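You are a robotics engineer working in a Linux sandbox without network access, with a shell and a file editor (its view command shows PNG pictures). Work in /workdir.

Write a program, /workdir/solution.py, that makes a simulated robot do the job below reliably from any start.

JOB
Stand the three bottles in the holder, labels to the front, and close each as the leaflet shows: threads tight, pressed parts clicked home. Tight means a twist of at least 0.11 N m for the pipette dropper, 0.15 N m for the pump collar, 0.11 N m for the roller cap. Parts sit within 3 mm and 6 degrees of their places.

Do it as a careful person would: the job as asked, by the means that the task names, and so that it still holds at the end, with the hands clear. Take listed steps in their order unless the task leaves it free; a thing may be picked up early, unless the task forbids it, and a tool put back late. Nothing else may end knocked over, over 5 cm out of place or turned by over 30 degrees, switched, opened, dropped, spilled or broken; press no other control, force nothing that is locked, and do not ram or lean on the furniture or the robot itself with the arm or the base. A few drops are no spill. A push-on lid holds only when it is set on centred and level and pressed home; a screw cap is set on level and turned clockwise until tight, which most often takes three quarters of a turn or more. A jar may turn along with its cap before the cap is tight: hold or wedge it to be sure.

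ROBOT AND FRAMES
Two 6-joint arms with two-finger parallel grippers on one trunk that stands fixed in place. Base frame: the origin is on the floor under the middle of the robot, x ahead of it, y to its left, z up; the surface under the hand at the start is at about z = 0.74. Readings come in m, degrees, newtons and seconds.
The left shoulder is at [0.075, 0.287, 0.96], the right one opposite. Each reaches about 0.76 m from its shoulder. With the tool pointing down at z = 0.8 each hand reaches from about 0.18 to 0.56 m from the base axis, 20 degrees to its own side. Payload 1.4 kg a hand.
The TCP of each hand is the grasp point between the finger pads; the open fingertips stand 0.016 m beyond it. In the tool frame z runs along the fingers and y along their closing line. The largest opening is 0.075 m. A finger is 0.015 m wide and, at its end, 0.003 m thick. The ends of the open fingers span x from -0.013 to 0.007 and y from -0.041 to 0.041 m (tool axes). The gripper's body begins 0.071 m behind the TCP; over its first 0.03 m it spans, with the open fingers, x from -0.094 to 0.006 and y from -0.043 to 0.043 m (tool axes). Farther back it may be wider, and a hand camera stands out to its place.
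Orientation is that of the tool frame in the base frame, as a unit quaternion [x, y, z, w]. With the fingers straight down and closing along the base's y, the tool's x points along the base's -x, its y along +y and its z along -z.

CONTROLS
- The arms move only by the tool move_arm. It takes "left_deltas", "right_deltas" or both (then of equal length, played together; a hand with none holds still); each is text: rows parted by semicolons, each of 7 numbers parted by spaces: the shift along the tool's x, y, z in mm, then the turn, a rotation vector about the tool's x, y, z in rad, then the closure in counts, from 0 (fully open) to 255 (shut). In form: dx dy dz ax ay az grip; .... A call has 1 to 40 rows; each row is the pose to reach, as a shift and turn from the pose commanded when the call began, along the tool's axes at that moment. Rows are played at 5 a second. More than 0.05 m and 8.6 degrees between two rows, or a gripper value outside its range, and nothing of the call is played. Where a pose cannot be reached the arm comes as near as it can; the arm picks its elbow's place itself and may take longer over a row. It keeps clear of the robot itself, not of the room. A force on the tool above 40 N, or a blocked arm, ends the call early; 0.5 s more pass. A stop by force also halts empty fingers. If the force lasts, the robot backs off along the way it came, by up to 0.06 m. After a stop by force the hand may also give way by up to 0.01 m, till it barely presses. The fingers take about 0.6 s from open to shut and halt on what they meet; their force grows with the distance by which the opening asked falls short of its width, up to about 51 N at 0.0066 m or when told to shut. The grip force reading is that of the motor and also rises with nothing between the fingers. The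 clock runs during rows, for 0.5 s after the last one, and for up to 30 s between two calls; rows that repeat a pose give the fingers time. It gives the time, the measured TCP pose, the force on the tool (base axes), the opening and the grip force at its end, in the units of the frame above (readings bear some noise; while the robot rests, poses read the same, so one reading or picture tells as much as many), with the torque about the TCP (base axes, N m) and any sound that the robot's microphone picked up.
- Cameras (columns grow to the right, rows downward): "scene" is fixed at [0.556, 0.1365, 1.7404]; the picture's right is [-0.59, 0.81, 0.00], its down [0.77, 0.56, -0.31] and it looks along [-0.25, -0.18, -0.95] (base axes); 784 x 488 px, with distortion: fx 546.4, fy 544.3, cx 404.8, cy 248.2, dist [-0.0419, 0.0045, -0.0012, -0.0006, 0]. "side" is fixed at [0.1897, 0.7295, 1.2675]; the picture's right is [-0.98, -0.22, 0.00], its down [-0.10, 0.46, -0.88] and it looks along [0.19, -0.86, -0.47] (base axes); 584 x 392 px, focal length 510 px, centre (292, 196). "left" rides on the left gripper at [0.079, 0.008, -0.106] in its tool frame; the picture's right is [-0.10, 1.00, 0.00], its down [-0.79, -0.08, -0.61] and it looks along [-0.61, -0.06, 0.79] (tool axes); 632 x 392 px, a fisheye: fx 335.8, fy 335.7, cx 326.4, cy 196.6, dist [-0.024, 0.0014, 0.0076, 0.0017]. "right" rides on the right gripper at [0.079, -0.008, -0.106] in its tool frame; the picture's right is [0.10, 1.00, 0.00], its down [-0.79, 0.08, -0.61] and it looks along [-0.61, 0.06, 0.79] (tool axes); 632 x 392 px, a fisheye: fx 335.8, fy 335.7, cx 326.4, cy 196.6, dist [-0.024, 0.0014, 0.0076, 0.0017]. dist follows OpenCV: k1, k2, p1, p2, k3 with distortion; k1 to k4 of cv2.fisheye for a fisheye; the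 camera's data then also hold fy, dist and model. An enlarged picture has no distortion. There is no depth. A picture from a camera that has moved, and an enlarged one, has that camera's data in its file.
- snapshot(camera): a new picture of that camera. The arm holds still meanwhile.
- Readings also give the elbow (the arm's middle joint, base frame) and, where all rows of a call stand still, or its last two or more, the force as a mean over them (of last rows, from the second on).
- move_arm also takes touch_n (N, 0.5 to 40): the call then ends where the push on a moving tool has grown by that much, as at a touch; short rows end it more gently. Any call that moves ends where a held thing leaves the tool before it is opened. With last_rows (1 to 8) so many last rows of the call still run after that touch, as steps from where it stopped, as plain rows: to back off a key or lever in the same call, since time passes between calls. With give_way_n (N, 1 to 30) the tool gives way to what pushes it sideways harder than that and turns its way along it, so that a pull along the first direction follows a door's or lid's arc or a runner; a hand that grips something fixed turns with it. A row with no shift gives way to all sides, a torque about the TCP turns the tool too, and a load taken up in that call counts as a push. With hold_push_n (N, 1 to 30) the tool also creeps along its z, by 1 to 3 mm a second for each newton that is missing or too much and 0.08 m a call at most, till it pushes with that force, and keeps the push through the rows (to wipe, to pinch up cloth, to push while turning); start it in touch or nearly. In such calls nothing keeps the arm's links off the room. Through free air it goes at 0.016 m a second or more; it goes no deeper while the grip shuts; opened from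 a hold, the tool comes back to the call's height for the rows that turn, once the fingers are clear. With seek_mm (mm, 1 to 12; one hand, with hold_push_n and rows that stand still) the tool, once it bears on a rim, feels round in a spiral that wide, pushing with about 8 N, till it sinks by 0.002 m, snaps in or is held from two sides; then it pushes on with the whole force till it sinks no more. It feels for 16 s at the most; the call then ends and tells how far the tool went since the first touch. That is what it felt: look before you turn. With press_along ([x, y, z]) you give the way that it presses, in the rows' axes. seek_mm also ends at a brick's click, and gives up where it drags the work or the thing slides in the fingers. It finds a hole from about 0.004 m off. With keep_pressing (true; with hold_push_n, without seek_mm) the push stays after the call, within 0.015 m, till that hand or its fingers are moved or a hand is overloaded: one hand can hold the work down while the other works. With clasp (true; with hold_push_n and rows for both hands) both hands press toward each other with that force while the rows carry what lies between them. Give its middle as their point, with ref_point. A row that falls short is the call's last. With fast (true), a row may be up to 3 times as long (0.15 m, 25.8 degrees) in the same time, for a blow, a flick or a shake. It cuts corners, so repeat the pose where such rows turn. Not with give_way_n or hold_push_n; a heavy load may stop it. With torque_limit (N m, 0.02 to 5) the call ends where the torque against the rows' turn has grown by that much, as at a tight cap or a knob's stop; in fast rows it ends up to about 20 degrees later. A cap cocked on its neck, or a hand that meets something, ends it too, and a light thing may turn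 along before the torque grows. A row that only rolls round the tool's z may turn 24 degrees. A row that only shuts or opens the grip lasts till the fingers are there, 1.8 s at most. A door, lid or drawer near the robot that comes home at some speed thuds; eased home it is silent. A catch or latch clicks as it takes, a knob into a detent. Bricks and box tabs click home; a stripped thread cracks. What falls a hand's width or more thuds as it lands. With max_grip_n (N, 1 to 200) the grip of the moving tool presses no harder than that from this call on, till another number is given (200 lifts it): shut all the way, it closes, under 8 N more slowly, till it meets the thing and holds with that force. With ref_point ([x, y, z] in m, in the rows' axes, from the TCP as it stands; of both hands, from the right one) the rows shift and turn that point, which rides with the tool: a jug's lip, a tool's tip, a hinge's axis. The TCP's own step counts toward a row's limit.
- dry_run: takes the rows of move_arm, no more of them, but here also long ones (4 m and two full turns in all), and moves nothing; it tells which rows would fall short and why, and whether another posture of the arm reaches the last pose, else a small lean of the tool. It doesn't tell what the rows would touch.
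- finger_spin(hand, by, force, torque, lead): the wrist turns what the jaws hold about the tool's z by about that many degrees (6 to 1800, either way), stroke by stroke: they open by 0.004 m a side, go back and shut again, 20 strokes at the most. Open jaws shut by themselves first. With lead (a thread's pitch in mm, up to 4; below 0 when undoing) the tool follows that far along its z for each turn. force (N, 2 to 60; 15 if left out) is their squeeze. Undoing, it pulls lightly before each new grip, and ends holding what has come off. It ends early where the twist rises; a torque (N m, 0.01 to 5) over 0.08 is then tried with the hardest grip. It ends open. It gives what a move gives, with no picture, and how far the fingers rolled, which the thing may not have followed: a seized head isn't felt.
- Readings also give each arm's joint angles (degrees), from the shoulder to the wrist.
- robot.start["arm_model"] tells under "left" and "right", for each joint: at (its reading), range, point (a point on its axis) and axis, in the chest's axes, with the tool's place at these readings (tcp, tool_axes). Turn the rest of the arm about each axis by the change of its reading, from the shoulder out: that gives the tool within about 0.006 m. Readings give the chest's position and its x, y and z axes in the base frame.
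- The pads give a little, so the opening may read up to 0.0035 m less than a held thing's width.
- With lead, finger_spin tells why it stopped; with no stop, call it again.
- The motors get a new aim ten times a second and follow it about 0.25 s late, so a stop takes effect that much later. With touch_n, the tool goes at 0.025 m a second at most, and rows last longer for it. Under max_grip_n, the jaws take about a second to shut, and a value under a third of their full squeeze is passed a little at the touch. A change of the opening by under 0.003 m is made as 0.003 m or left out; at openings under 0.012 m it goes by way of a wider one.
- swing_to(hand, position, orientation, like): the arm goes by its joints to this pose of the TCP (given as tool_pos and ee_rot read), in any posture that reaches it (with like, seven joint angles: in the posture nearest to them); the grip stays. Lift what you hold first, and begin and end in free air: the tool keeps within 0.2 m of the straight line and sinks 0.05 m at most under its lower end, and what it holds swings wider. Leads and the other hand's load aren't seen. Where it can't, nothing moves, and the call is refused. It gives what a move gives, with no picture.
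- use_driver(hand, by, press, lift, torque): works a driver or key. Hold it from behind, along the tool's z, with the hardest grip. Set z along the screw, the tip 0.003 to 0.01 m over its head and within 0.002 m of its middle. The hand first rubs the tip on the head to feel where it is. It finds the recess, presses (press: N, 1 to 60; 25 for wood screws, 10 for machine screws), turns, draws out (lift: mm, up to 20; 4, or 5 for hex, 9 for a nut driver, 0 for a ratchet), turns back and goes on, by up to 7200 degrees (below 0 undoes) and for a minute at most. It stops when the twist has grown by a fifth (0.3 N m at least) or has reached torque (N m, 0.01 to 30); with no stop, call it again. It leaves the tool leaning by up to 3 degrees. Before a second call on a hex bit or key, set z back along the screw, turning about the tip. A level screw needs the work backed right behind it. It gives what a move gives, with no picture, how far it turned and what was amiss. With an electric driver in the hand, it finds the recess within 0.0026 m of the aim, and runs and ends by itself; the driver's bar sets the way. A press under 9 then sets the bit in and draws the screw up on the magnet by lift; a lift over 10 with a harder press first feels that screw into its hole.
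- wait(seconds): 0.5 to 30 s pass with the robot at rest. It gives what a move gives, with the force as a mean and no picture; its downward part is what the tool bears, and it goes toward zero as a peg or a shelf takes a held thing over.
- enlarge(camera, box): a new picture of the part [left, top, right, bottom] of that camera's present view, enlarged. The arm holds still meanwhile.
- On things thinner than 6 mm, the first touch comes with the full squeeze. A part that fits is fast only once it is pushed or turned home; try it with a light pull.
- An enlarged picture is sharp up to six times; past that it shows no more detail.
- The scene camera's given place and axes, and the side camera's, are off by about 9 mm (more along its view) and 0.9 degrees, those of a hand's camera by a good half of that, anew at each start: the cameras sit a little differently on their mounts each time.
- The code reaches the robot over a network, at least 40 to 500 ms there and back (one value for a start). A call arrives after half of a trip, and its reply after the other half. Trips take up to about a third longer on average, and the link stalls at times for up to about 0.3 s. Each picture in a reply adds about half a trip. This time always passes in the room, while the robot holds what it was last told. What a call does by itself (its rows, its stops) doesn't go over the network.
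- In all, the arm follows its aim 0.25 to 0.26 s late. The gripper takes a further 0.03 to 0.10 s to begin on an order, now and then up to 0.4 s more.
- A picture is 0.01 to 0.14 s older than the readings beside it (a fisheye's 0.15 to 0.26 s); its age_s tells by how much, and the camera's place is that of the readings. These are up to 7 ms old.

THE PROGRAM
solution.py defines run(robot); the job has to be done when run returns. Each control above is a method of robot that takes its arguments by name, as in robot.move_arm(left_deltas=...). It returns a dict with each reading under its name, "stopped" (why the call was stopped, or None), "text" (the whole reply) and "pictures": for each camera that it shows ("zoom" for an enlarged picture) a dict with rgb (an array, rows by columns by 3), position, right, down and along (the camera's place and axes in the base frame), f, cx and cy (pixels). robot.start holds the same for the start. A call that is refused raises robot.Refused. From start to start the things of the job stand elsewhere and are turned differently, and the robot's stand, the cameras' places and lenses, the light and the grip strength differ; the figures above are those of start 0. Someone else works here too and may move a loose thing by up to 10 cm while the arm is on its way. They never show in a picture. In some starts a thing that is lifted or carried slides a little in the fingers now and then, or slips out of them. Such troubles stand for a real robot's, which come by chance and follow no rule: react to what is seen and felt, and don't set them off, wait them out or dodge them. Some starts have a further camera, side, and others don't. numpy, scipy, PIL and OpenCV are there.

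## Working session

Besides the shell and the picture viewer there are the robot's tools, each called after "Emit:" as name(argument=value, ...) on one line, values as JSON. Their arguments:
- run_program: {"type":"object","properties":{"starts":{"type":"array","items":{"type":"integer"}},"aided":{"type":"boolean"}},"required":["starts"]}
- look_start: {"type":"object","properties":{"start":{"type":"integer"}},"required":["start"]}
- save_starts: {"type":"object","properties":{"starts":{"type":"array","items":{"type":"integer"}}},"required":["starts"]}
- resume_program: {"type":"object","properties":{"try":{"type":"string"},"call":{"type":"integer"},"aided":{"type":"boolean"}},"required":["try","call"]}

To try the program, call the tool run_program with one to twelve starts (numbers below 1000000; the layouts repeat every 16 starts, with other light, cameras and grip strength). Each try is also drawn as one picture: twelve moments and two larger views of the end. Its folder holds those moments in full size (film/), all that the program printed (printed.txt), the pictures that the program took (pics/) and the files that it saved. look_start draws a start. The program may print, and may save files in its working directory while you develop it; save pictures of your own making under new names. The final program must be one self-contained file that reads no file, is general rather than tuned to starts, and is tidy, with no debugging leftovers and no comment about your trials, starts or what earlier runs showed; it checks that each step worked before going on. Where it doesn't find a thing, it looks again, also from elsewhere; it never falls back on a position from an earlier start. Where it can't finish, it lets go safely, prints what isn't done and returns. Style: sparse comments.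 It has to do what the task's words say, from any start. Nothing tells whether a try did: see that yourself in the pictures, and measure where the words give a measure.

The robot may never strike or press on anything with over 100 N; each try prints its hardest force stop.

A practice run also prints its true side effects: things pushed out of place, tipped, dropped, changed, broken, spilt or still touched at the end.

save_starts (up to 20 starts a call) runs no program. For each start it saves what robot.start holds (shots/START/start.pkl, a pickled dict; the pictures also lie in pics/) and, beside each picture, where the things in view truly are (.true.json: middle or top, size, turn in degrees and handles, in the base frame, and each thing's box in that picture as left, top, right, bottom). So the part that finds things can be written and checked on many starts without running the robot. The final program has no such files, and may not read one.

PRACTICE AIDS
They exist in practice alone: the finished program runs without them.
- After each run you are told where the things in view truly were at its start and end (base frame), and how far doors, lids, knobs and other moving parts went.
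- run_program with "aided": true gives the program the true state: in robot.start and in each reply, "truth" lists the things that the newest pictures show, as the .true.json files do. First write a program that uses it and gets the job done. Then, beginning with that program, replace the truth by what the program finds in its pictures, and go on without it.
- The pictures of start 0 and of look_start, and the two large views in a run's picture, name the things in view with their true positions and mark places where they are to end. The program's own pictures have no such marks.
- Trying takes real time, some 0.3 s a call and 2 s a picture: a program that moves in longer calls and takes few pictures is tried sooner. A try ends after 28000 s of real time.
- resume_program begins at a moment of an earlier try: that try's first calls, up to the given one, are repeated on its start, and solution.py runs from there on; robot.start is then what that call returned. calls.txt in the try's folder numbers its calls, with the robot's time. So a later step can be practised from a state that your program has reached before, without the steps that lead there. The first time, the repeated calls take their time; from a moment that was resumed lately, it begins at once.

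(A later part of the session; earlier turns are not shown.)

```bash
cd /workdir && cat src/e_things.py src/f_arm.py
```

```text
# ---------------------------------------------------------------- the things

TRAY_FLOOR, TRAY_HALF = TABLE + 4, np.array([85.7, 111.0])
POCKET_FLOOR, HOLDER_TOP, POCKET_PITCH = 14.0, 36.0, 65.0
RACK_TOP = 64.0
FIXTURES = {"holder": TABLE, "rack": TRAY_FLOOR, "white tray": TRAY_FLOOR, "grey tray": TRAY_FLOOR}
SHOULDER, NECK_TOP = 62.93, 74.83
THREAD = 3.1 / (2 * np.pi)
TIP = 15.8
BOTTLE_BODY = Box([-17.14, -17.14, 0], [17.14, 17.14, SHOULDER], 3.23)


def bottle_shape(neck, bore):
    return Union(BOTTLE_BODY, Lathe((bore, SHOULDER - 1), (neck, SHOULDER - 1), (neck, NECK_TOP), (bore, NECK_TOP)))


def tray_shape():
    x, y = TRAY_HALF
    return Union(*[Box([6 - x, s * y, 6], [x - 6, s * y, 6]) for s in (-1, 1)],
                 *[Box([s * x, 6 - y, 6], [s * x, y - 6, 6]) for s in (-1, 1)])


def dome(r, z):
    return [(r * np.cos(a), z + r * np.sin(a), SMOOTH) for a in (0.4, 0.62, 0.85, 1.1, 1.35)] + [(0, z + r)]


SMOOTH = "smooth"
SHAPES = {
    "holder": Union(Box([-99.45, -36.45, 9.95], [99.45, 32.45, HOLDER_TOP]),
                    hollows=[Box([x - 17.95, -17.95, POCKET_FLOOR - 1.1], [x + 17.95, 17.95, HOLDER_TOP])
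                             for x in (-POCKET_PITCH, 0, POCKET_PITCH)]),
    "rack": Union(Box([-62, -17.9, 0], [62, 17.9, RACK_TOP])),
    "white tray": tray_shape(),
    "grey tray": tray_shape(),
    "brown bottle": bottle_shape(9.08, 6.05),
    "green bottle": bottle_shape(10.08, 6.86),
    "blue bottle": bottle_shape(8.07, 6.05),
    "wiper": Lathe((3.75, 0), (5.07, 0), (5.8, 1.02), (5.8, 8.5), (8.7, 8.5), (8.7, 13.57), (5.81, 13.57), (3.75, 11.52)),
    "dropper": Lathe((0, 0), (1.18, 0), (3.07, 10.26, SMOOTH), (3.07, 68.51), (10.81, 68.51), (10.81, 53.76), (12.93, 53.76),
                     (12.93, 71.19, SMOOTH), (12.13, 72), (7.07, 72), (7.88, 89.23, SMOOTH), (6.65, 97.31, SMOOTH),
                     (3.03, 100.34, SMOOTH), (0, 100.65)),
    "pump": Lathe((0, -59.3), (0.9, -59.1, SMOOTH), (1.75, -58, SMOOTH), (1.75, -26, SMOOTH), (5.3, -15, SMOOTH), (5.3, 0),
                  (10, 0), (10, 2.6), (6.5, 2.6), (6.5, 12.05), (5.55, 13.05), (2.2, 13.05), (2.2, 20.6), (1.75, 21.1), (0, 21.1)),
    "collar": Lathe((11.23, 0), (13.37, 0), (13.37, 14.59), (7.32, 14.59), (7.32, 12.25), (11.23, 12.25)),
    "button": Lathe((0, 0), (7.25, 0), (7.25, 13.27), (6.24, 14.3), (0, 14.3)),
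    "cover": Lathe((0, 0), (16.66, 0), (16.66, 46.96), (0, 46.96)),
    "ball": Lathe((0, 0), (5.11, 0), (5.84, 1.02), (5.84, 8.46), (7.66, 8.46), (7.66, 16.93), (6.13, 18.46), (4.72, 18.46),
                  *dome(4.82, 17.77)),
    "cap": Lathe((0, 0), (12.15, 0), (12.15, 29.92), (10.63, 31.44), (0, 31.44)),
}
BOTTLES = {"brown bottle": -POCKET_PITCH, "green bottle": 0.0, "blue bottle": POCKET_PITCH}
LABELLED = {name: Union(SHAPES[name], Box([-13.33, -17.3, 30.66], [13.33, -17.3, 58.7])) for name in BOTTLES}


def stands(T):
    return T[2, 2] > 0.7


def unrolled(T):
    """A lying pose, turned about its own axis until its y is level."""
    return pose(T[:3, 3], rot_z(bearing(T[:3, 2])) @ rot([0, np.arccos(T[2, 2]), 0]))


class Hold:
    """Where on its axis a part is held, from above or from the side; its width there, the squeeze, the play in the
    fingers' height, how much worse it is than the best hold, and in how many ways round it can be taken."""

    def __init__(self, height, width, squeeze, play=1.5, side=False, cost=0.0, ways=36):
        self.height, self.width, self.squeeze, self.play = height, width, squeeze, play
        self.side, self.cost = side, cost
        self.spins = slice(0, None, 18 if side else 36 // ways)
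        self.opening = width + 13

    def pad(self, T):
        return apply(T, [0, 0, self.height])

    def tool(self, T, spin, lean, bank=0.0):
        """From the side, the lean counts from square to the part's axis, and the bank is a roll about that axis."""
        heading = bearing(T[:3, 2 if self.side else 0]) + spin
        lean += self.side * np.cos(spin) * np.arcsin(np.clip(T[2, 2], -1, 1))
        tips = self.pad(T) - self.side * min(4, 0.2 * self.width) * UP
        tool = tool_pose(tips, heading, lean) @ pose([-np.clip(8 * lean, -3, 3), 0, -TIP])
        return turned(tool, bank * T[:3, 2], self.pad(T)) if bank else tool


HOLDS = {
    **{name: [Hold(48, 34, 35, 3.5, ways=4), Hold(68, neck, 35, 1.6, cost=6.0), Hold(52, 34, 35, 2.5, True)]
       for name, neck in (("brown bottle", 18), ("green bottle", 20), ("blue bottle", 16))},
    "wiper": [Hold(9.4, 17, 35, 0.8), Hold(12, 17, 30, 1.2, True)],
    "dropper": [Hold(58, 25.4, 24, 2.0), Hold(62, 25.4, 30, 2.0, True), Hold(84, 15, 25, 1.5, True, 5.0)],
    "pump": [Hold(6.5, 13, 25), Hold(9, 13, 25, 1.2, True)],
    "collar": [Hold(4.5, 26, 26, 1.8), Hold(8, 26, 26, 2.0, True)],
    "button": [Hold(4, 14, 35), Hold(9, 14, 30, 1.2, True)],
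    "cover": [Hold(26, 33, 30, 3.0), Hold(35, 33, 25, 2.5, True)],
    "ball": [Hold(10, 15, 35, 1.0), Hold(14, 15, 30, 1.2, True)],
    "cap": [Hold(14, 24, 24, 3.5), Hold(21, 24, 26, 2.0, True)],
}


class Thing(Frame):
    def __init__(self, belief, name):
        super().__init__(belief, belief.room, np.eye(4), np.zeros((6, 6)))
        self.name, self.setbacks = name, []
        self.forget_label()
        self.skin, self.hull = self.solid.skin(), self.solid.hull()
        self.size = Size(belief, {"holder": 0.002, "rack": 0.01}.get(name, 0.02 if "tray" in name else 0.005))
        self.middle, self.radius = bounds(self.solid)
        self.span = 2.1 * self.radius + 28
        self.known = self.fastened = self.home = self.missed = False
        self.last_seen, self.glimpses = None, []

    def forget_label(self):
        self.faces = {0, 1, 2, 3} if self.name in BOTTLES else {0}

    @property
    def solid(self):
        return LABELLED[self.name] if self.name in BOTTLES and len(self.faces) == 1 else SHAPES[self.name]

    def centre(self):
        return apply(self.pose(), self.middle)

    def top(self):
        return apply(self.pose(), self.hull)[:, 2].max()

    def bottom(self):
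        return apply(self.pose(), self.hull)[:, 2].min()

    def points(self):
        return apply(self.pose(), self.skin)

    def holds(self):
        return [hold for hold in HOLDS[self.name] if hold.side != stands(self.pose())]

    def loose(self):
        return self.known and self.parent is self.belief.room and self.name not in FIXTURES

    def lose(self):
        self.known = self.fastened = self.home = False
        self.missed, self.last_seen, self.glimpses = True, np.r_[self.centre()[:2], TABLE], []
        self.forget_label()
        self.put(self.belief.room, self.pose(), np.zeros((6, 6)))


class Seat:
    """Where a part goes on its base. The heights count from the seated part: at which it rests unfastened, first
    meets the base, is surely caught by it and is clear of it. Lip is the height on the part of the edge that
    meets, and play is how far off it may come down."""

    def __init__(self, base, place, rest, entry, caught, clear, lip, play, keyed=False):
        self.base, self.local, self.keyed = base, pose(place), keyed
        self.rest, self.entry, self.caught, self.clear, self.lip, self.play = rest, entry, caught, clear, lip, play

    def pose(self, rise=0.0, turn=0.0):
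        return self.base.pose() @ self.local @ pose([0, 0, rise], rot_z(turn))

    def mouth(self):
        return apply(self.pose(self.entry), [0, 0, self.lip])

    def offset(self, part):
        """Where the part's lip is, seen from where it is to be."""
        return apply(inv(self.pose()) @ part.pose(), [0, 0, self.lip]) - [0, 0, self.lip]

    def has(self, part):
        turn, off = rotvec(inv(self.pose()) @ part.pose()), self.offset(part)
        upright = self.pose()[:3, 2] @ part.pose()[:3, 2] > np.cos(15 * DEG)
        return (part.parent is self.base and upright and norm(off[:2]) < 6 and off[2] < self.caught
                and not (self.keyed and abs(turn[2]) > 20 * DEG))

    def assume_height(self, part, height, sigma):
        T, H, _ = part.belief.relative(self.base, part)
        H = T[2:3, :3] @ adjoint(pose([0, 0, -self.lip]))[:3] @ H
        part.belief.assume(H, [height - self.offset(part)[2]], [sigma])


# The closures in the leaflet's order: the bottle, the seated part's height on it, then the seat's other measures.
CLOSURES = {
    "wiper": ("brown bottle", 66.0, 1.0, 8.2, 4.5, 8.2, 0, 0.55),
    "dropper": ("brown bottle", 11.4, 5.5, 68, 64, 68, 0, 1.0),
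    "pump": ("green bottle", 74.0, 0.0, 58, 54, 58, -58, 1.2),
    "collar": ("green bottle", 65.5, 5.5, 11, 9.6, 30, 6, 0.55),
    "button": ("green bottle", 89.0, 1.0, 6.2, 2.9, 6.2, 0, 0.55),
    "cover": ("green bottle", 62.3, 1.0, 17.5, 14.7, 41, 0, 0.6),
    "ball": ("blue bottle", 66.0, 1.0, 8.2, 4.5, 8.2, 0, 0.55),
    "cap": ("blue bottle", 62.7, 5.9, 20, 15, 25.5, 0, 0.6),
}
PRESSED = ("wiper", "button", "cover", "ball")
# The twist that the wrist has to read, in N m: what the job asks, and a margin for the joint's friction.
SCREWED = {"dropper": 0.11 + 0.07, "collar": 0.15 + 0.07, "cap": 0.11 + 0.07}
WRIST_FRICTION = 0.12


def seat_of(things, name):
    if name in BOTTLES:
        depth = HOLDER_TOP - POCKET_FLOOR
        return Seat(things["holder"], [BOTTLES[name], 0, POCKET_FLOOR], 0, depth, depth - 4, depth, 0, 0.6, keyed=True)
    bottle, height, *measures = CLOSURES[name]
    return Seat(things[bottle], [0, 0, height], *measures)
# ---------------------------------------------------------------- the arms

# Half the width of each joint's dead band, and each joint's stiffness in N mm per radian.
FRICTION = np.array([0.35, 1.2, 1.0, 0.8, 0.6, 0.65]) * DEG
STIFFNESS = np.array([80.0, 80.0, 80.0, 10.0, 10.0, 10.0]) * 1000
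LEAD = np.array([0.35, 1.45, 0.95, 1.0, 0.7, 0.65]) * DEG
SAG = np.array([0, 0.2, 0.2, 0, 0, 0]) * DEG
BOTTLE_WEIGHT = 0.9
SHOULDER_ONLY = np.eye(6)[1]
WRIST, WRIST_AND_SHOULDER, ALL_BUT_ENDS = [3, 4], [1, 3, 4], [1, 2, 3, 4]
WIDEST = 75.0


class Arm:
    """One arm. Its moves are lists of joint angles, as read; the belief says where those truly put the hand."""

    def __init__(self, cell, side, start):
        self.cell, self.side = cell, side
        self.chain = Chain(start["arm_model"][side], np.array(start["chest position"]))
        self.lens = start["pictures"][side]
        self.joints = Joints(cell.belief, self.chain, self.angles(start))
        self.mount = inv(self.chain.fk(self.q)) @ camera_pose(self.lens)
        self.tool = Frame(cell.belief, self.joints, np.eye(4), doubt(0.5, 0.7, 0.3, 0.3))
        self.tool.size = Size(cell.belief, 0.004)
        self.camera = Frame(cell.belief, self.tool, self.mount, doubt(4.5, 6.5, 0.7, 0.7))
        self.width = start[side + "_width"] * 1000
        self.opening = WIDEST
        self.aim = None
        self.drift = np.zeros(6)
        self.grasp = None
        self.knows_fingers = False

    @property
    def q(self):
        return self.joints.q

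    @property
    def held(self):
        return self.grasp and self.grasp.part

    def angles(self, reply):
        """The joint readings, sharpened by the tool's reading."""
        q = self.chain.joints(reply[self.side + "_joint angles"])
        T, J = self.chain.fk(q), self.chain.jacobian(q)
        R = Rotation.from_quat(reply[self.side + "_ee_rot"]).as_matrix()
        off = np.r_[np.array(reply[self.side + "_tool_pos"]) * 1000 - T[:3, 3], rotvec(R @ T[:3, :3].T)]
        JW = J.T / np.repeat([0.07, 0.0008], 3) ** 2
        return q + np.linalg.solve(JW @ J + np.eye(6) / (0.035 * DEG) ** 2, JW @ off)

    def note(self, reply):
        self.joints.moved_to(self.angles(reply))
        self.width = reply[self.side + "_width"] * 1000
        self.squeeze = reply[self.side + "_finger_force"]  #D
        self.force = np.array(reply[self.side + "_force"], float)
        self.torque = np.array(reply[self.side + "_wrist_torque"], float)

    def solve(self, T):
        """The joint readings at which the tool is truly at T."""
        q = self.chain.ik(inv(self.joints.origin()) @ T @ inv(self.tool.local))
        return None if q is None else q - self.joints.offsets()

    def reach(self, T):
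        q = self.solve(T)
        if q is None or self.chain.room(q) < -6 * DEG:
            raise Failed("the %s arm can't reach" % self.side)
        return q

    def tool_at(self, q):
        return self.joints.origin() @ self.chain.fk(q + self.joints.offsets()) @ self.tool.local

    def take_aim(self):
        """Rows count from the pose last commanded, which is unknown at the start and after a stop of either arm."""
        T = self.chain.fk(self.q)
        self.aim = self.q
        with suppress(Failed):
            self.cell.call("swing_to", hand=self.side, position=list(T[:3, 3] / 1000),
                           orientation=list(Rotation.from_matrix(T[:3, :3]).as_quat()))

    def play(self, aims, openings=None, **options):
        """Sends the motors through the aims, a row each, with more rows where a step is too long."""
        if self.aim is None:
            self.take_aim()
        rows, last = [], self.aim
        for q, opening in zip(aims, openings or [self.opening] * len(aims)):
            q = np.clip(q, self.chain.low + 0.2 * DEG, self.chain.high - 0.2 * DEG)
            step = twist(inv(self.chain.fk(last)) @ self.chain.fk(q))
            n = int(max(norm(step[:3]) / 47, norm(step[3:]) / (8.2 * DEG)) / (3 if options.get("fast") else 1)) + 1
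            rows += [(last + (q - last) * (i + 1) / n, opening) for i in range(n)]
            last = q
        for first in range(0, len(rows), 40):
            back, text = inv(self.chain.fk(self.aim)), []
            for q, self.opening in rows[first:first + 40]:
                closure = round(255 * (1 - self.opening / WIDEST))
                text.append("%.3f %.3f %.3f %.6f %.6f %.6f %d" % (*twist(back @ self.chain.fk(q)), closure))
            self.aim = q
            reply = self.cell.call("move_arm", **{self.side + "_deltas": "; ".join(text)}, **options)
            dump('move', (self.side, np.array([r[0] for r in rows[first:first + 40]]), self.q, self.force, self.torque, self.width, options, reply['stopped']))  #D
            if reply["stopped"] or "out of reach" in reply["text"]:
                for arm in self.cell.arms:
                    arm.aim = None
                raise Failed("the %s arm was stopped: %s" % (self.side, reply["stopped"] or "out of reach"))

    def aim_for(self, q, push=0.0):
        """The aim that holds the joints at q, with what the hand carries, and makes the tool push down so."""
        weight = BOTTLE_WEIGHT if self.held and self.held.name in BOTTLES else 0.0
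        return q - SAG + self.chain.jacobian(q)[2] * (weight - push) / STIFFNESS

    def led(self, path, push=0.0):
        """Aims that run ahead of each moving joint by its friction."""
        at, aim, aims = self.q, self.q, []
        for q in path:
            moves = np.abs(q - at) > 0.15 * DEG
            aim = np.where(moves, q + LEAD * np.sign(q - at), aim)
            at = np.where(moves, q, at)
            aims.append(self.aim_for(aim, push))
        return aims

    def follow(self, path):
        aims, self.drift = self.led(path), np.zeros(6)
        if aims:
            self.play(aims + aims[-1:])

    def settle(self, q, joints):
        """Rocks some joints about q less and less, so that they stop amid their dead bands; the others stay."""
        rocked = np.isin(np.arange(6), joints)
        rocking = rocked * FRICTION * [0, 1, -1, -1, 1, 0]
        sizes = np.linspace(3.2, 1.05, 14) if joints == WRIST else np.linspace(3.8, 1.3, 20)
        middle = self.aim_for(np.where(rocked, q, self.q)) - self.drift
        self.play([middle + size * (-1) ** i * rocking for i, size in enumerate([*sizes, 0, 0])], fast=True)
        self.joints.forget(1.0, np.array([0, 1, 1, 0, 0, 1]), 0.4)
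        shaken = rocked if joints == WRIST else np.isin(np.arange(6), ALL_BUT_ENDS)
        self.drift += 0.5 * np.clip(self.q - q, -0.7 * DEG, 0.7 * DEG) * shaken
        dbg('  settle', joints, (self.q - q) / DEG)  #D

    def nudged(self, point, target, free):
        """Joint angles that bring a point of the tool to the target, or to its height, by some joints only."""
        q = self.q.copy()
        for _ in range(4):
            at = apply(self.tool_at(q), point)
            J = np.array([apply(self.tool_at(q + 1e-4 * np.eye(6)[j]), point) - at for j in free]).T / 1e-4
            q[free] += np.linalg.lstsq(J[-len(free):], (target - at)[-len(free):], rcond=0.02)[0]
        return q

    def steps(self, a, b, step):
        """Joint angles evenly between two postures."""
        x = twist(inv(self.chain.fk(a)) @ self.chain.fk(b))
        n = int(max(norm(x[:3]) / step, norm(x[3:]) / (7.5 * DEG)) + 0.9)
        return [a + (b - a) * (i + 1) / n for i in range(n)]

    def line(self, T, step=12.0):
        """Joint angles along the straight way to T."""
        A = self.tool.pose()
        x = twist(inv(A) @ T)
        n = int(max(norm(x[:3]) / step, norm(x[3:]) / (6 * DEG))) + 1
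        return [self.reach(between(A, T, (i + 1) / n)) for i in range(n)]

    def picture(self, point, span):
        """An enlarged picture that is about span wide at the point."""
        x, y, z = apply(inv(self.camera.pose()), point)
        size = np.array(self.lens["rgb"].shape[1::-1])
        angle = np.arctan2(np.hypot(x, y), z)
        bent = angle * (1 + np.polyval([*self.lens["dist"][::-1], 0], angle ** 2))
        middle = self.lens["f"] * bent * unit([x, y]) + [self.lens["cx"], self.lens["cy"]]
        share = np.clip(2 * self.lens["f"] * np.arctan(span / 2 / norm([x, y, z])) / size[0], 1 / 6, 0.75)
        half = size * share / 2
        middle = np.clip(middle, [half[0], 8], size - [half[0], 8])
        half[1] = min(half[1], middle[1], size[1] - middle[1])
        box = [int(v) for v in (*(middle - half), *(middle + half))]
        for _ in range(2):
            picture = self.cell.call("enlarge", camera=self.side, box=box)["pictures"]["zoom"]
            if norm((camera_pose(picture) - self.chain.fk(self.q) @ self.mount)[:3, 3]) < 2.2:
                break
            dbg('  STILL MOVING', (camera_pose(picture) - self.chain.fk(self.q) @ self.mount)[:3, 3])  #D
            self.cell.call("wait", seconds=0.5)
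        return as_view(picture)
```

```bash
cd /workdir && cat src/i_find.py
```

```text
# ---------------------------------------------------------------- finding

# Colours as ranges of the logarithms of red over green, blue over green, and brightness over white.
PAINTS = {
    "light": ([-0.22, -0.3, -0.6], [0.22, 0.16, 2]),
    "grey": ([-0.2, -0.2, -1.25], [0.2, 0.2, 2]),
    "black": ([-0.3, -0.4, -9], [0.4, 0.3, -0.7]),
    "brown": ([0.35, -9, -9], [9, -0.17, -0.1]),
    "green": ([-9, -9, -9], [0.0, -0.22, 2]),
    "blue": ([-9, 0.45, -9], [0.1, 9, 2]),
    "sky": ([-9, 0.16, -9], [-0.14, 0.56, 2]),
    "gold": ([0.08, -9, -0.9], [0.42, -0.4, 2]),
}


def patch(x, y, z, half_x, half_y):
    return Box([x - half_x, y - half_y, z], [x + half_x, y + half_y, z]).skin()[::2]


def core(name, low=-99, high=99):
    P = SHAPES[name].skin() * [0.75, 0.75, 1]
    return P[(P[:, 2] >= low) & (P[:, 2] <= high)]


# The colours that tell each thing, with points that show them; the first one leads the search.
COLOURS = {
    "rack": [("sky", patch(0, 0, RACK_TOP, 22, 12))],
    "white tray": [("light", patch(0, 0, 0, 75, 100))],
    "holder": [(paint, patch(k * POCKET_PITCH, 0, 24.5, 4, 4)) for paint, k in (("green", 0), ("brown", -1), ("blue", 1))],
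    "brown bottle": [("brown", core("brown bottle", 55))],
    "green bottle": [("green", core("green bottle", 55))],
    "blue bottle": [("blue", core("blue bottle", 55))],
    "dropper": [("gold", core("dropper", 55, 69)), ("black", core("dropper", 78))],
    "cap": [("black", core("cap"))],
    "collar": [("grey", core("collar"))],
    "button": [("black", core("button"))],
    "ball": [("light", core("ball"))],
    "wiper": [("light", core("wiper"))],
    "pump": [("light", core("pump", 0))],
    "cover": [("grey", core("cover"))],
}
FALLEN_COLOURS = {name: [(name.split()[0], core(name, high=24))] for name in BOTTLES}
# Things that neither colour nor size tells from other things; they need a closer fit.
PLAIN = ("collar", "button", "ball", "wiper", "pump", "white tray", "grey tray")
TRAY_LOADS = {"white tray": (*BOTTLES, "cap", "cover"),
              "grey tray": ("rack", "dropper", "pump", "collar", "button", "ball", "wiper")}
# Places that the rack offers: its two holes, and its tray on either side.
ON_RACK = {
    "pump": [pose([x, 0, RACK_TOP]) for x in (-36, 36)],
    "dropper": [pose([x, 0, RACK_TOP - 53.2]) for x in (-36, 36)],
    "grey tray": [pose([0, y, 0]) for y in (-72, 72)],
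}
# Tilts in degrees at which things are looked for. A bottle that has fallen may also lean on something.
UPRIGHT, LYING, LEANING = (0,), (90,), (108, 72, 126, 54, 28)


def paint_map(view, paint):
    if paint not in view.maps:
        dullest = view.soft.min(2)
        white = np.median(view.soft[dullest >= np.percentile(dullest, 80)], 0)
        x = np.log((view.soft + 4) / (white + 4))
        tones = np.dstack([x[..., 0] - x[..., 1], x[..., 2] - x[..., 1], x.max(2)])
        low, high = PAINTS[paint]
        view.maps[paint] = np.clip(0.5 + np.minimum(tones - low, high - tones).min(2) / 0.16, 0, 1).astype(np.float32)
    return view.maps[paint]


def paint_share(view, paint, points):
    uv = view.project(points)
    return float(view.sample(paint_map(view, paint), uv).mean())


def colour_fit(view, colours, T):
    return np.prod([min(1.0, paint_share(view, paint, apply(T, P)) / 0.55) for paint, P in colours])


def rests(name, tilt):
    """The poses in which a thing may rest on the level zero with its axis so tilted, at every turn that looks different."""
    solid = SHAPES[name]
    hull, radius = solid.hull(), bounds(solid)[1]
    if tilt:
        R = rot([0, {("wiper", 90): 71, ("pump", 90): 82}.get((name, tilt), tilt) * DEG, 0])
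        resting = pose([0, 0, -(hull @ R[2]).min()], R)
        sweep, step = 2 * np.pi, min(20 * DEG, 4.5 / radius)
    else:
        resting = np.eye(4)
        sweep = 0.1 if isinstance(solid, Lathe) else np.pi / 2 if "bottle" in name else 2 * np.pi if name == "holder" else np.pi
        step = min(15 * DEG, 7.0 / radius)
    return [pose(R=rot_z(a)) @ resting for a in np.linspace(0, sweep, int(np.ceil(sweep / step)), endpoint=False)]


def likely_places(view, camera, name, tilt, most):
    """Slides the thing's outline over the parts of the picture that have its colour; the best poses in the room."""
    colours = FALLEN_COLOURS[name] if name in BOTTLES and tilt > 45 else COLOURS[name]
    solid, (paint, points), poses, level = SHAPES[name], colours[0], rests(name, tilt), FIXTURES.get(name, TABLE + 2)
    key, radius, hull = points.mean(0), bounds(solid)[1], solid.hull()
    height = apply(poses[0], key)[2]
    pixel = (camera[2, 3] - level - height) / view.f * 1.1
    shrink = int(np.clip(round(radius / 45 / pixel), 1, 4))
    view, pixel = view.reduced(shrink), pixel * shrink
    blur = max(3, int(np.ptp(points, axis=0)[:2].min() / pixel))
    fits = cv2.blur(paint_map(view, paint), (blur, blur)) > 0.35
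    fits &= cv2.blur(view.edge_maps(1).max(0), (int(2 * radius / pixel),) * 2) > 0.2
    uv = np.argwhere(fits[::2, ::2])[:, ::-1] * 2
    places = view.on_level(camera, uv, level + height)
    near = np.linalg.norm(places - camera[:3, 3], axis=1) < 620
    tiles = (uv[near] // (110 if shrink < 3 else 55)) @ [1, 100]
    back, found = inv(camera), []
    for tile in np.unique(tiles):
        here = places[near][tiles == tile]
        for rest in poses:
            T = shifted(rest, here.mean(0) - apply(rest, key))
            score = view.match(solid, back @ T, (here - here.mean(0)) @ back[:3, :3].T, 1, most=60, whole=True)
            T = shifted(T, here[score.argmax()] - here.mean(0))
            found.append((score.max() * colour_fit(view, colours, back @ T), T))
    best = []
    for score, T in sorted(found, key=lambda pair: -pair[0]):
        apart = [np.abs(apply(T, hull) - apply(B, hull)).max() for B in best]
        if score > 0.2 and len(best) < most and min(apart, default=np.inf) > 4 + radius / 4:
            best.append(T)
    return best


def suppose(cell, arm, thing, T):
    """Takes the thing to be where a picture suggests; T rests on the middle level between table and tray."""
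    centre, fixture = apply(T, thing.middle), thing.name in FIXTURES
    level = FIXTURES.get(thing.name, TRAY_FLOOR if cell.in_tray(centre) else TABLE + 1)
    T = raised(T, level - FIXTURES.get(thing.name, TABLE + 2))
    if fixture or (stands(T) and cell.in_tray(centre, 12)):
        cov = doubt(60, 0.2, 0.15, 5) if fixture else doubt(60, 0.4, 1.5, 8)
    else:
        cov = doubt(60, 2, 2, 8) if stands(T) else doubt(60, 5, 9, 7)
    thing.put(cell.belief.room, T, about(T, centre, cov))
    seen, H, _ = cell.belief.relative(arm.camera, thing)
    across = np.linalg.svd(apply(seen, thing.middle)[None])[2][1:]
    H = across @ seen[:3, :3] @ adjoint(pose(-thing.middle))[:3] @ H
    cell.belief.assume(H, np.zeros(2), [1 + thing.radius / 40] * 2)


def place_guess(cell, arm, thing, parent, T):
    thing.forget_label()
    if parent is None:
        suppose(cell, arm, thing, T)
    elif parent.name == "rack":
        thing.put(parent, T, doubt(1.2, 0.3, 1 * (thing.name not in FIXTURES), 0.3))
    else:
        thing.put(parent, T, doubt(0.7, 2.5, 1.5, 2) if T[2, 2] == 1 else doubt(2, 3, 5, 2))


def overlaps(cell, thing):
    P = apply(thing.pose(), thing.skin * [0.7, 0.7, 1])
    others = [t for t in cell.known() if t is not thing and t is not thing.parent]
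    return any(t.solid.inside(apply(inv(t.pose()), P)).mean() > 0.15 for t in others if thing.parent is cell.belief.room)


def lacks_neck(cell, arm, view, bottle, T):
    """A bottle's outline hardly tells its ends apart, but the colour where the neck should be does."""
    P = apply(T, core(bottle.name, SHOULDER + 3))
    P = P[~view.hidden(P, [(BOTTLE_BODY, T), *cell.blockers(arm, bottle)])]
    return len(P) > 10 and paint_share(view, COLOURS[bottle.name][0][0], P) < 0.35


def test_guess(cell, arm, view, thing, parent, T):
    """How well the picture bears a guess out, all round the outline and over enough of it, and the sighting."""
    place_guess(cell, arm, thing, parent, T)
    sighting = None if overlaps(cell, thing) else cell.sight(view, arm, thing)
    if not sighting or not sighting.support:
        return 0.0, None
    fit, plain = sighting.fit, thing.name in PLAIN and parent is not cell.things["rack"]
    plain |= thing.name != "dropper" and not stands(T)
    whole = len(view.visible_edges(thing.solid, fit.T, [(parent.solid, fit.T @ inv(T))] if parent else (), 4.0, True)[0])
    score = min(fit.support, fit.weakest + (0.2 if plain else 0.3)) * min(1.0, fit.count / max(whole, 1) / 0.65)
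    if thing.name in BOTTLES and lacks_neck(cell, arm, view, thing, fit.T):
        score -= 0.2
    return score + 0.1 * (not plain), sighting


def guesses_for(cell, arm, view, thing, tilts):
    name, camera, guesses = thing.name, arm.camera.pose(), []
    rack, seat = cell.things["rack"], cell.seats.get(name)
    for tilt in tilts:
        if not tilt and name in ON_RACK:
            guesses += [(rack, T) for T in ON_RACK[name] if rack.known]
        elif name in BOTTLES or tilt not in LEANING:
            guesses += [(None, T) for T in likely_places(view, camera, name, tilt, 2 if tilt in LEANING else 4)]
    if thing.last_seen is not None and seat.base.known:
        if colour_fit(view, COLOURS[name], inv(camera) @ seat.pose(seat.rest)) > 0.4:
            cocked = [turned(pose(seat.entry * UP), 14 * DEG * rot_z(a)[0], seat.lip * UP) for a in SPINS[::6]]
            guesses += [(seat.base, seat.local @ T) for T in [pose(seat.rest / 2 * UP), *cocked * (seat.entry < 30)]]
    return guesses


def confirmed(cell, arm, thing):
    """A part that has fallen over or is away from the work has to show alike from two sides: one view may mistake
    its ends, or take a picture on the leaflet for it."""
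    centre, axis, eye = thing.centre(), thing.pose()[:3, 2], arm.camera.place()
    twice = any(norm(centre - c) < 18 and axis @ a > 0.9 and norm(eye - e) > 80 for c, a, e in thing.glimpses)
    thing.glimpses.append((centre, axis, eye))
    fallen = thing.last_seen is not None and not stands(thing.pose())
    return twice or not (fallen or (len(cell.trays()) == 2 and cell.room().within(centre) < -10))


def search(cell, arm, view, things, tilts, least):
    """Looks for things in a wide picture. A part counts as found once a close picture bears it out."""
    guesses = [(test_guess(cell, arm, view, thing, *guess)[0], thing.centre(), thing, *guess)
               for thing in things if not thing.known for guess in guesses_for(cell, arm, view, thing, tilts)]
    guesses = sorted((g for g in guesses if g[0] > least - 0.15), key=lambda g: -g[0])
    if guesses: dbg(' guesses', tilts, [(g[2].name, round(g[0], 2), np.round(g[1][:2]).tolist(), round(np.arccos(g[4][2, 2]) / DEG)) for g in guesses])  #D
    while guesses:
        _, centre, thing, *_ = guesses[0]
        near = [norm(g[1] - centre) < max(14, thing.radius * (g[2] is thing and len(tilts) > 1)) for g in guesses]
        rivals = [g[2:] for g, is_rival in zip(guesses, near) if is_rival]
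        close = view if thing.name in FIXTURES else arm.picture(centre, 1.15 * thing.span)
        scores, sightings = zip(*[test_guess(cell, arm, close, *rival) for rival in rivals])
        dbg(' rivals', [(g[0].name, round(s, 2), round(np.arccos(g[2][2, 2]) / DEG)) for g, s in zip(rivals, scores)])  #D
        if max(scores) > least:
            thing, *guess = rivals[np.argmax(scores)]
            place_guess(cell, arm, thing, *guess)
            sightings[np.argmax(scores)].learn()
            thing.known = thing.name in FIXTURES or confirmed(cell, arm, thing)
            if thing.known and thing.name in BOTTLES and stands(thing.pose()):
                read_label(cell, arm, close, thing)
            dbg(' FOUND' if thing.known else ' GLIMPSED', thing.name, thing.centre(), thing.pose()[:3, 2], TRUTH(thing.name))  #D
        guesses = [g for g, is_rival in zip(guesses, near) if not (is_rival or g[2].known)]


def read_label(cell, arm, view, bottle):
    """Rules out the bottle's faces that show no print, and turns its axes so that its front is one of the others."""
    area = np.array([[x, -17.6, z] for x in np.linspace(-10, 10, 21) for z in np.linspace(36, 52, 17)])
    seen, prints = inv(arm.camera.pose()) @ bottle.pose(), {}
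    for face in sorted(bottle.faces):
        T = seen @ pose(R=rot_z(face * np.pi / 2))
        P = apply(T, area)
        shown = view.shows(view.project(P)) & ~view.hidden(P, cell.blockers(arm, bottle))
        pixels = T[:3, 1] @ unit(P.mean(0)) * view.f / norm(P.mean(0))
        if pixels > 0.6 and shown.mean() > 0.7:
            slope = view.sample(view.slope, view.project(P[shown])).mean() - 1.2 * view.grain
            prints[face] = slope * np.sqrt(pixels) / np.linalg.norm(view.sample(view.soft, view.project(P[shown])).mean(0))
    dbg('  label', bottle.name, {k: round(float(v), 3) for k, v in prints.items()})  #D
    faces = bottle.faces - {face for face, amount in prints.items() if amount < 0.007} or {0, 1, 2, 3}
    if prints and max(prints.values()) > 0.022:
        faces = {max(prints, key=prints.get)}
    bottle.rename_axes(rot_z(min(faces) * np.pi / 2))
    bottle.faces = {face - min(faces) for face in faces}


def lookout(cell, arm, target, turn=0.0, distance=380.0, slant=14 * DEG):
    """Takes the camera to a distance from the target, with the target slanted from the fingers' line."""
    options = []
    for lean in LEANS[5:10]:
        T = tool_pose([0, 0, 0], bearing(target - arm.chain.base) + turn, lean)
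        T = shifted(T, target - apply(T, arm.mount[:3, 3] + distance * np.array([-np.sin(slant), 0, np.cos(slant)])))
        options.append((posture_cost(arm, cell.room(), T, arm.opening, 0) + (lean / (15 * DEG)) ** 2, T))
    cost, T = min(options, key=lambda option: option[0])
    if cost < 20:
        cell.make_way(arm)
        cell.travel(arm, arm.reach(T), WIDEST)
        cell.look_at_fingers(arm)
    return cost < 20


def in_plain_view(cell, arm, view, thing):
    P = apply(inv(arm.camera.pose()), thing.points()[::7])
    return (view.shows(view.project(P), 12) & ~view.hidden(P, cell.blockers(arm, thing))).mean() > 0.85


def look_over(cell, arm, place, wanted, least):
    """Checks what is known about a place, and looks for the wanted things there."""
    dbg('LOOK', arm.side, place, [t.name for t in wanted if not t.known])  #D
    view = arm.picture(place, 380)
    for thing in cell.known():
        if thing.name in FIXTURES:
            cell.see(view, arm, thing)
        elif thing.loose() and norm(thing.centre() - place) < 140 and in_plain_view(cell, arm, view, thing):
            if not (cell.see(view, arm, thing, 0.4) or cell.look(arm, thing.centre(), 1.3 * thing.span, thing)[0]):
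                thing.lose()
    fixtures = [t for t in cell.things.values() if t.name in FIXTURES and t in wanted]
    lost = [t for t in cell.things.values() if t.name not in FIXTURES and t.last_seen is not None]
    parts = [t for t in cell.things.values() if t in wanted and t not in fixtures + lost and not t.known]
    for thing in fixtures:
        search(cell, arm, view, [thing], UPRIGHT, least)
    search(cell, arm, view, [t for t in parts if t.name == "dropper"], LYING, least)
    search(cell, arm, view, parts, UPRIGHT, least)
    if sum(not t.known for t in parts) <= 3:
        search(cell, arm, view, [t for t in parts if t.name != "dropper"], LYING, least)
    search(cell, arm, view, lost, UPRIGHT + LYING + LEANING, least)
    if any(t.known for t in parts):
        search(cell, arm, view, fixtures, UPRIGHT, least)


def table_places(near):
    places = [np.array([x, y, TABLE]) for x in (460, 300, 600) for y in range(-500, 501, 250)]
    return sorted(places, key=lambda place: norm(place - near))


def look_at_place(cell, place, turn, wanted, least=0.56, arms=None):
    for arm in arms or cell.arms[::1 if place[1] > -20 else -1]:
        if lookout(cell, arm, place, turn):
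            return look_over(cell, arm, place, wanted, least)


def survey(cell):
    """Each arm looks at the holder and then at the tray on its side."""
    for arm in cell.arms:
        cell.park(arm)
        cell.look_at_fingers(arm)
    for y in (-140, 0):
        if not cell.holder.known:
            look_at_place(cell, np.array([460, y, TABLE]), 0, [cell.holder])
    find(cell, cell.holder)
    for arm, (name, load) in list(zip(cell.arms, TRAY_LOADS.items()))[::-1]:
        tray, parts = cell.things[name], [cell.things[part] for part in load]
        look_at_place(cell, cell.holder.place(), 0, [], arms=[arm])
        place = cell.holder.place() + [-20, np.sign(arm.chain.base[1]) * 260, 0]
        for turn in (0, 0, 0.8, -0.8):
            look_at_place(cell, place, turn, [tray, *parts], arms=[arm])
            seen = [thing.place()[:2] for thing in parts if thing.known]
            if len(seen) == len(parts) and tray.known:
                break
            if tray.known or seen:
                place = np.r_[tray.place()[:2] if tray.known else np.mean(seen, 0), TABLE]


def views_for(cell, thing):
    """Where to look for a thing: where it was last seen, from several sides, and then all over the table, less strictly."""
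    homes = [t.place() for t in cell.trays() if thing.name in TRAY_LOADS[t.name]]
    near = thing.last_seen if thing.last_seen is not None else (homes + [np.array([460, 0, TABLE])])[0]
    views = [(near, turn, 0.56) for turn in (0, 0.9, -0.9)] + [(place, 0, 0.56) for place in table_places(near)[:5]]
    return views + [(near, turn, 0.48) for turn in (0.45, -0.45)] + [(place, 0.4, 0.5) for place in table_places(near)]


def look_for(cell, thing, views):
    for place, turn, least in views:
        before = len(thing.glimpses)
        if not thing.known:
            look_at_place(cell, place, turn, [thing], least)
        for other in (0.7, -0.7, 0) if len(thing.glimpses) > before else ():
            if not thing.known and abs(other - turn) > 0.4:
                look_at_place(cell, np.r_[thing.glimpses[-1][0][:2], TABLE], other, [thing], least)
    thing.missed = False


def find(cell, thing):
    look_for(cell, thing, views_for(cell, thing))
    if not thing.known:
        raise Lost("the %s is nowhere to be seen" % thing.name)


def look_for_missed(cell):
    """What has just gone missing may be in a hand's way, so it is looked for at once."""
    for thing in cell.things.values():
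        if thing.missed:
            look_for(cell, thing, views_for(cell, thing)[:3])


def find_label(cell, bottle):
    """Looks at the faces that may bear the label, from the handiest sides first, until one is left."""
    tried = []
    while len(bottle.faces) > 1:
        views = []
        for face, arm, aside in product(bottle.faces, cell.arms, (0, 0.6, -0.6, 1.0, -1.0)):
            heading = bearing(bottle.pose()[:3, 1]) + face * np.pi / 2 + aside
            turn = wrap(heading - bearing(bottle.place() - arm.chain.base))
            if all(arm is not other or abs(turn - before) > 0.3 for other, before in tried):
                views.append((abs(turn) + abs(aside) + (face > 0) + norm(bottle.place() - arm.chain.base) / 200, arm, turn))
        if not views:
            return
        tried.append(min(views, key=lambda view: view[0])[1:])
        arm, turn = tried[-1]
        if lookout(cell, arm, bottle.centre(), turn, 240, 32 * DEG):
            view = arm.picture(bottle.centre(), 1.2 * bottle.span)
            if not cell.see(view, arm, bottle, 0.4):
                bottle.lose()
                raise Failed("the %s isn't where it was" % bottle.name)
            read_label(cell, arm, view, bottle)
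```

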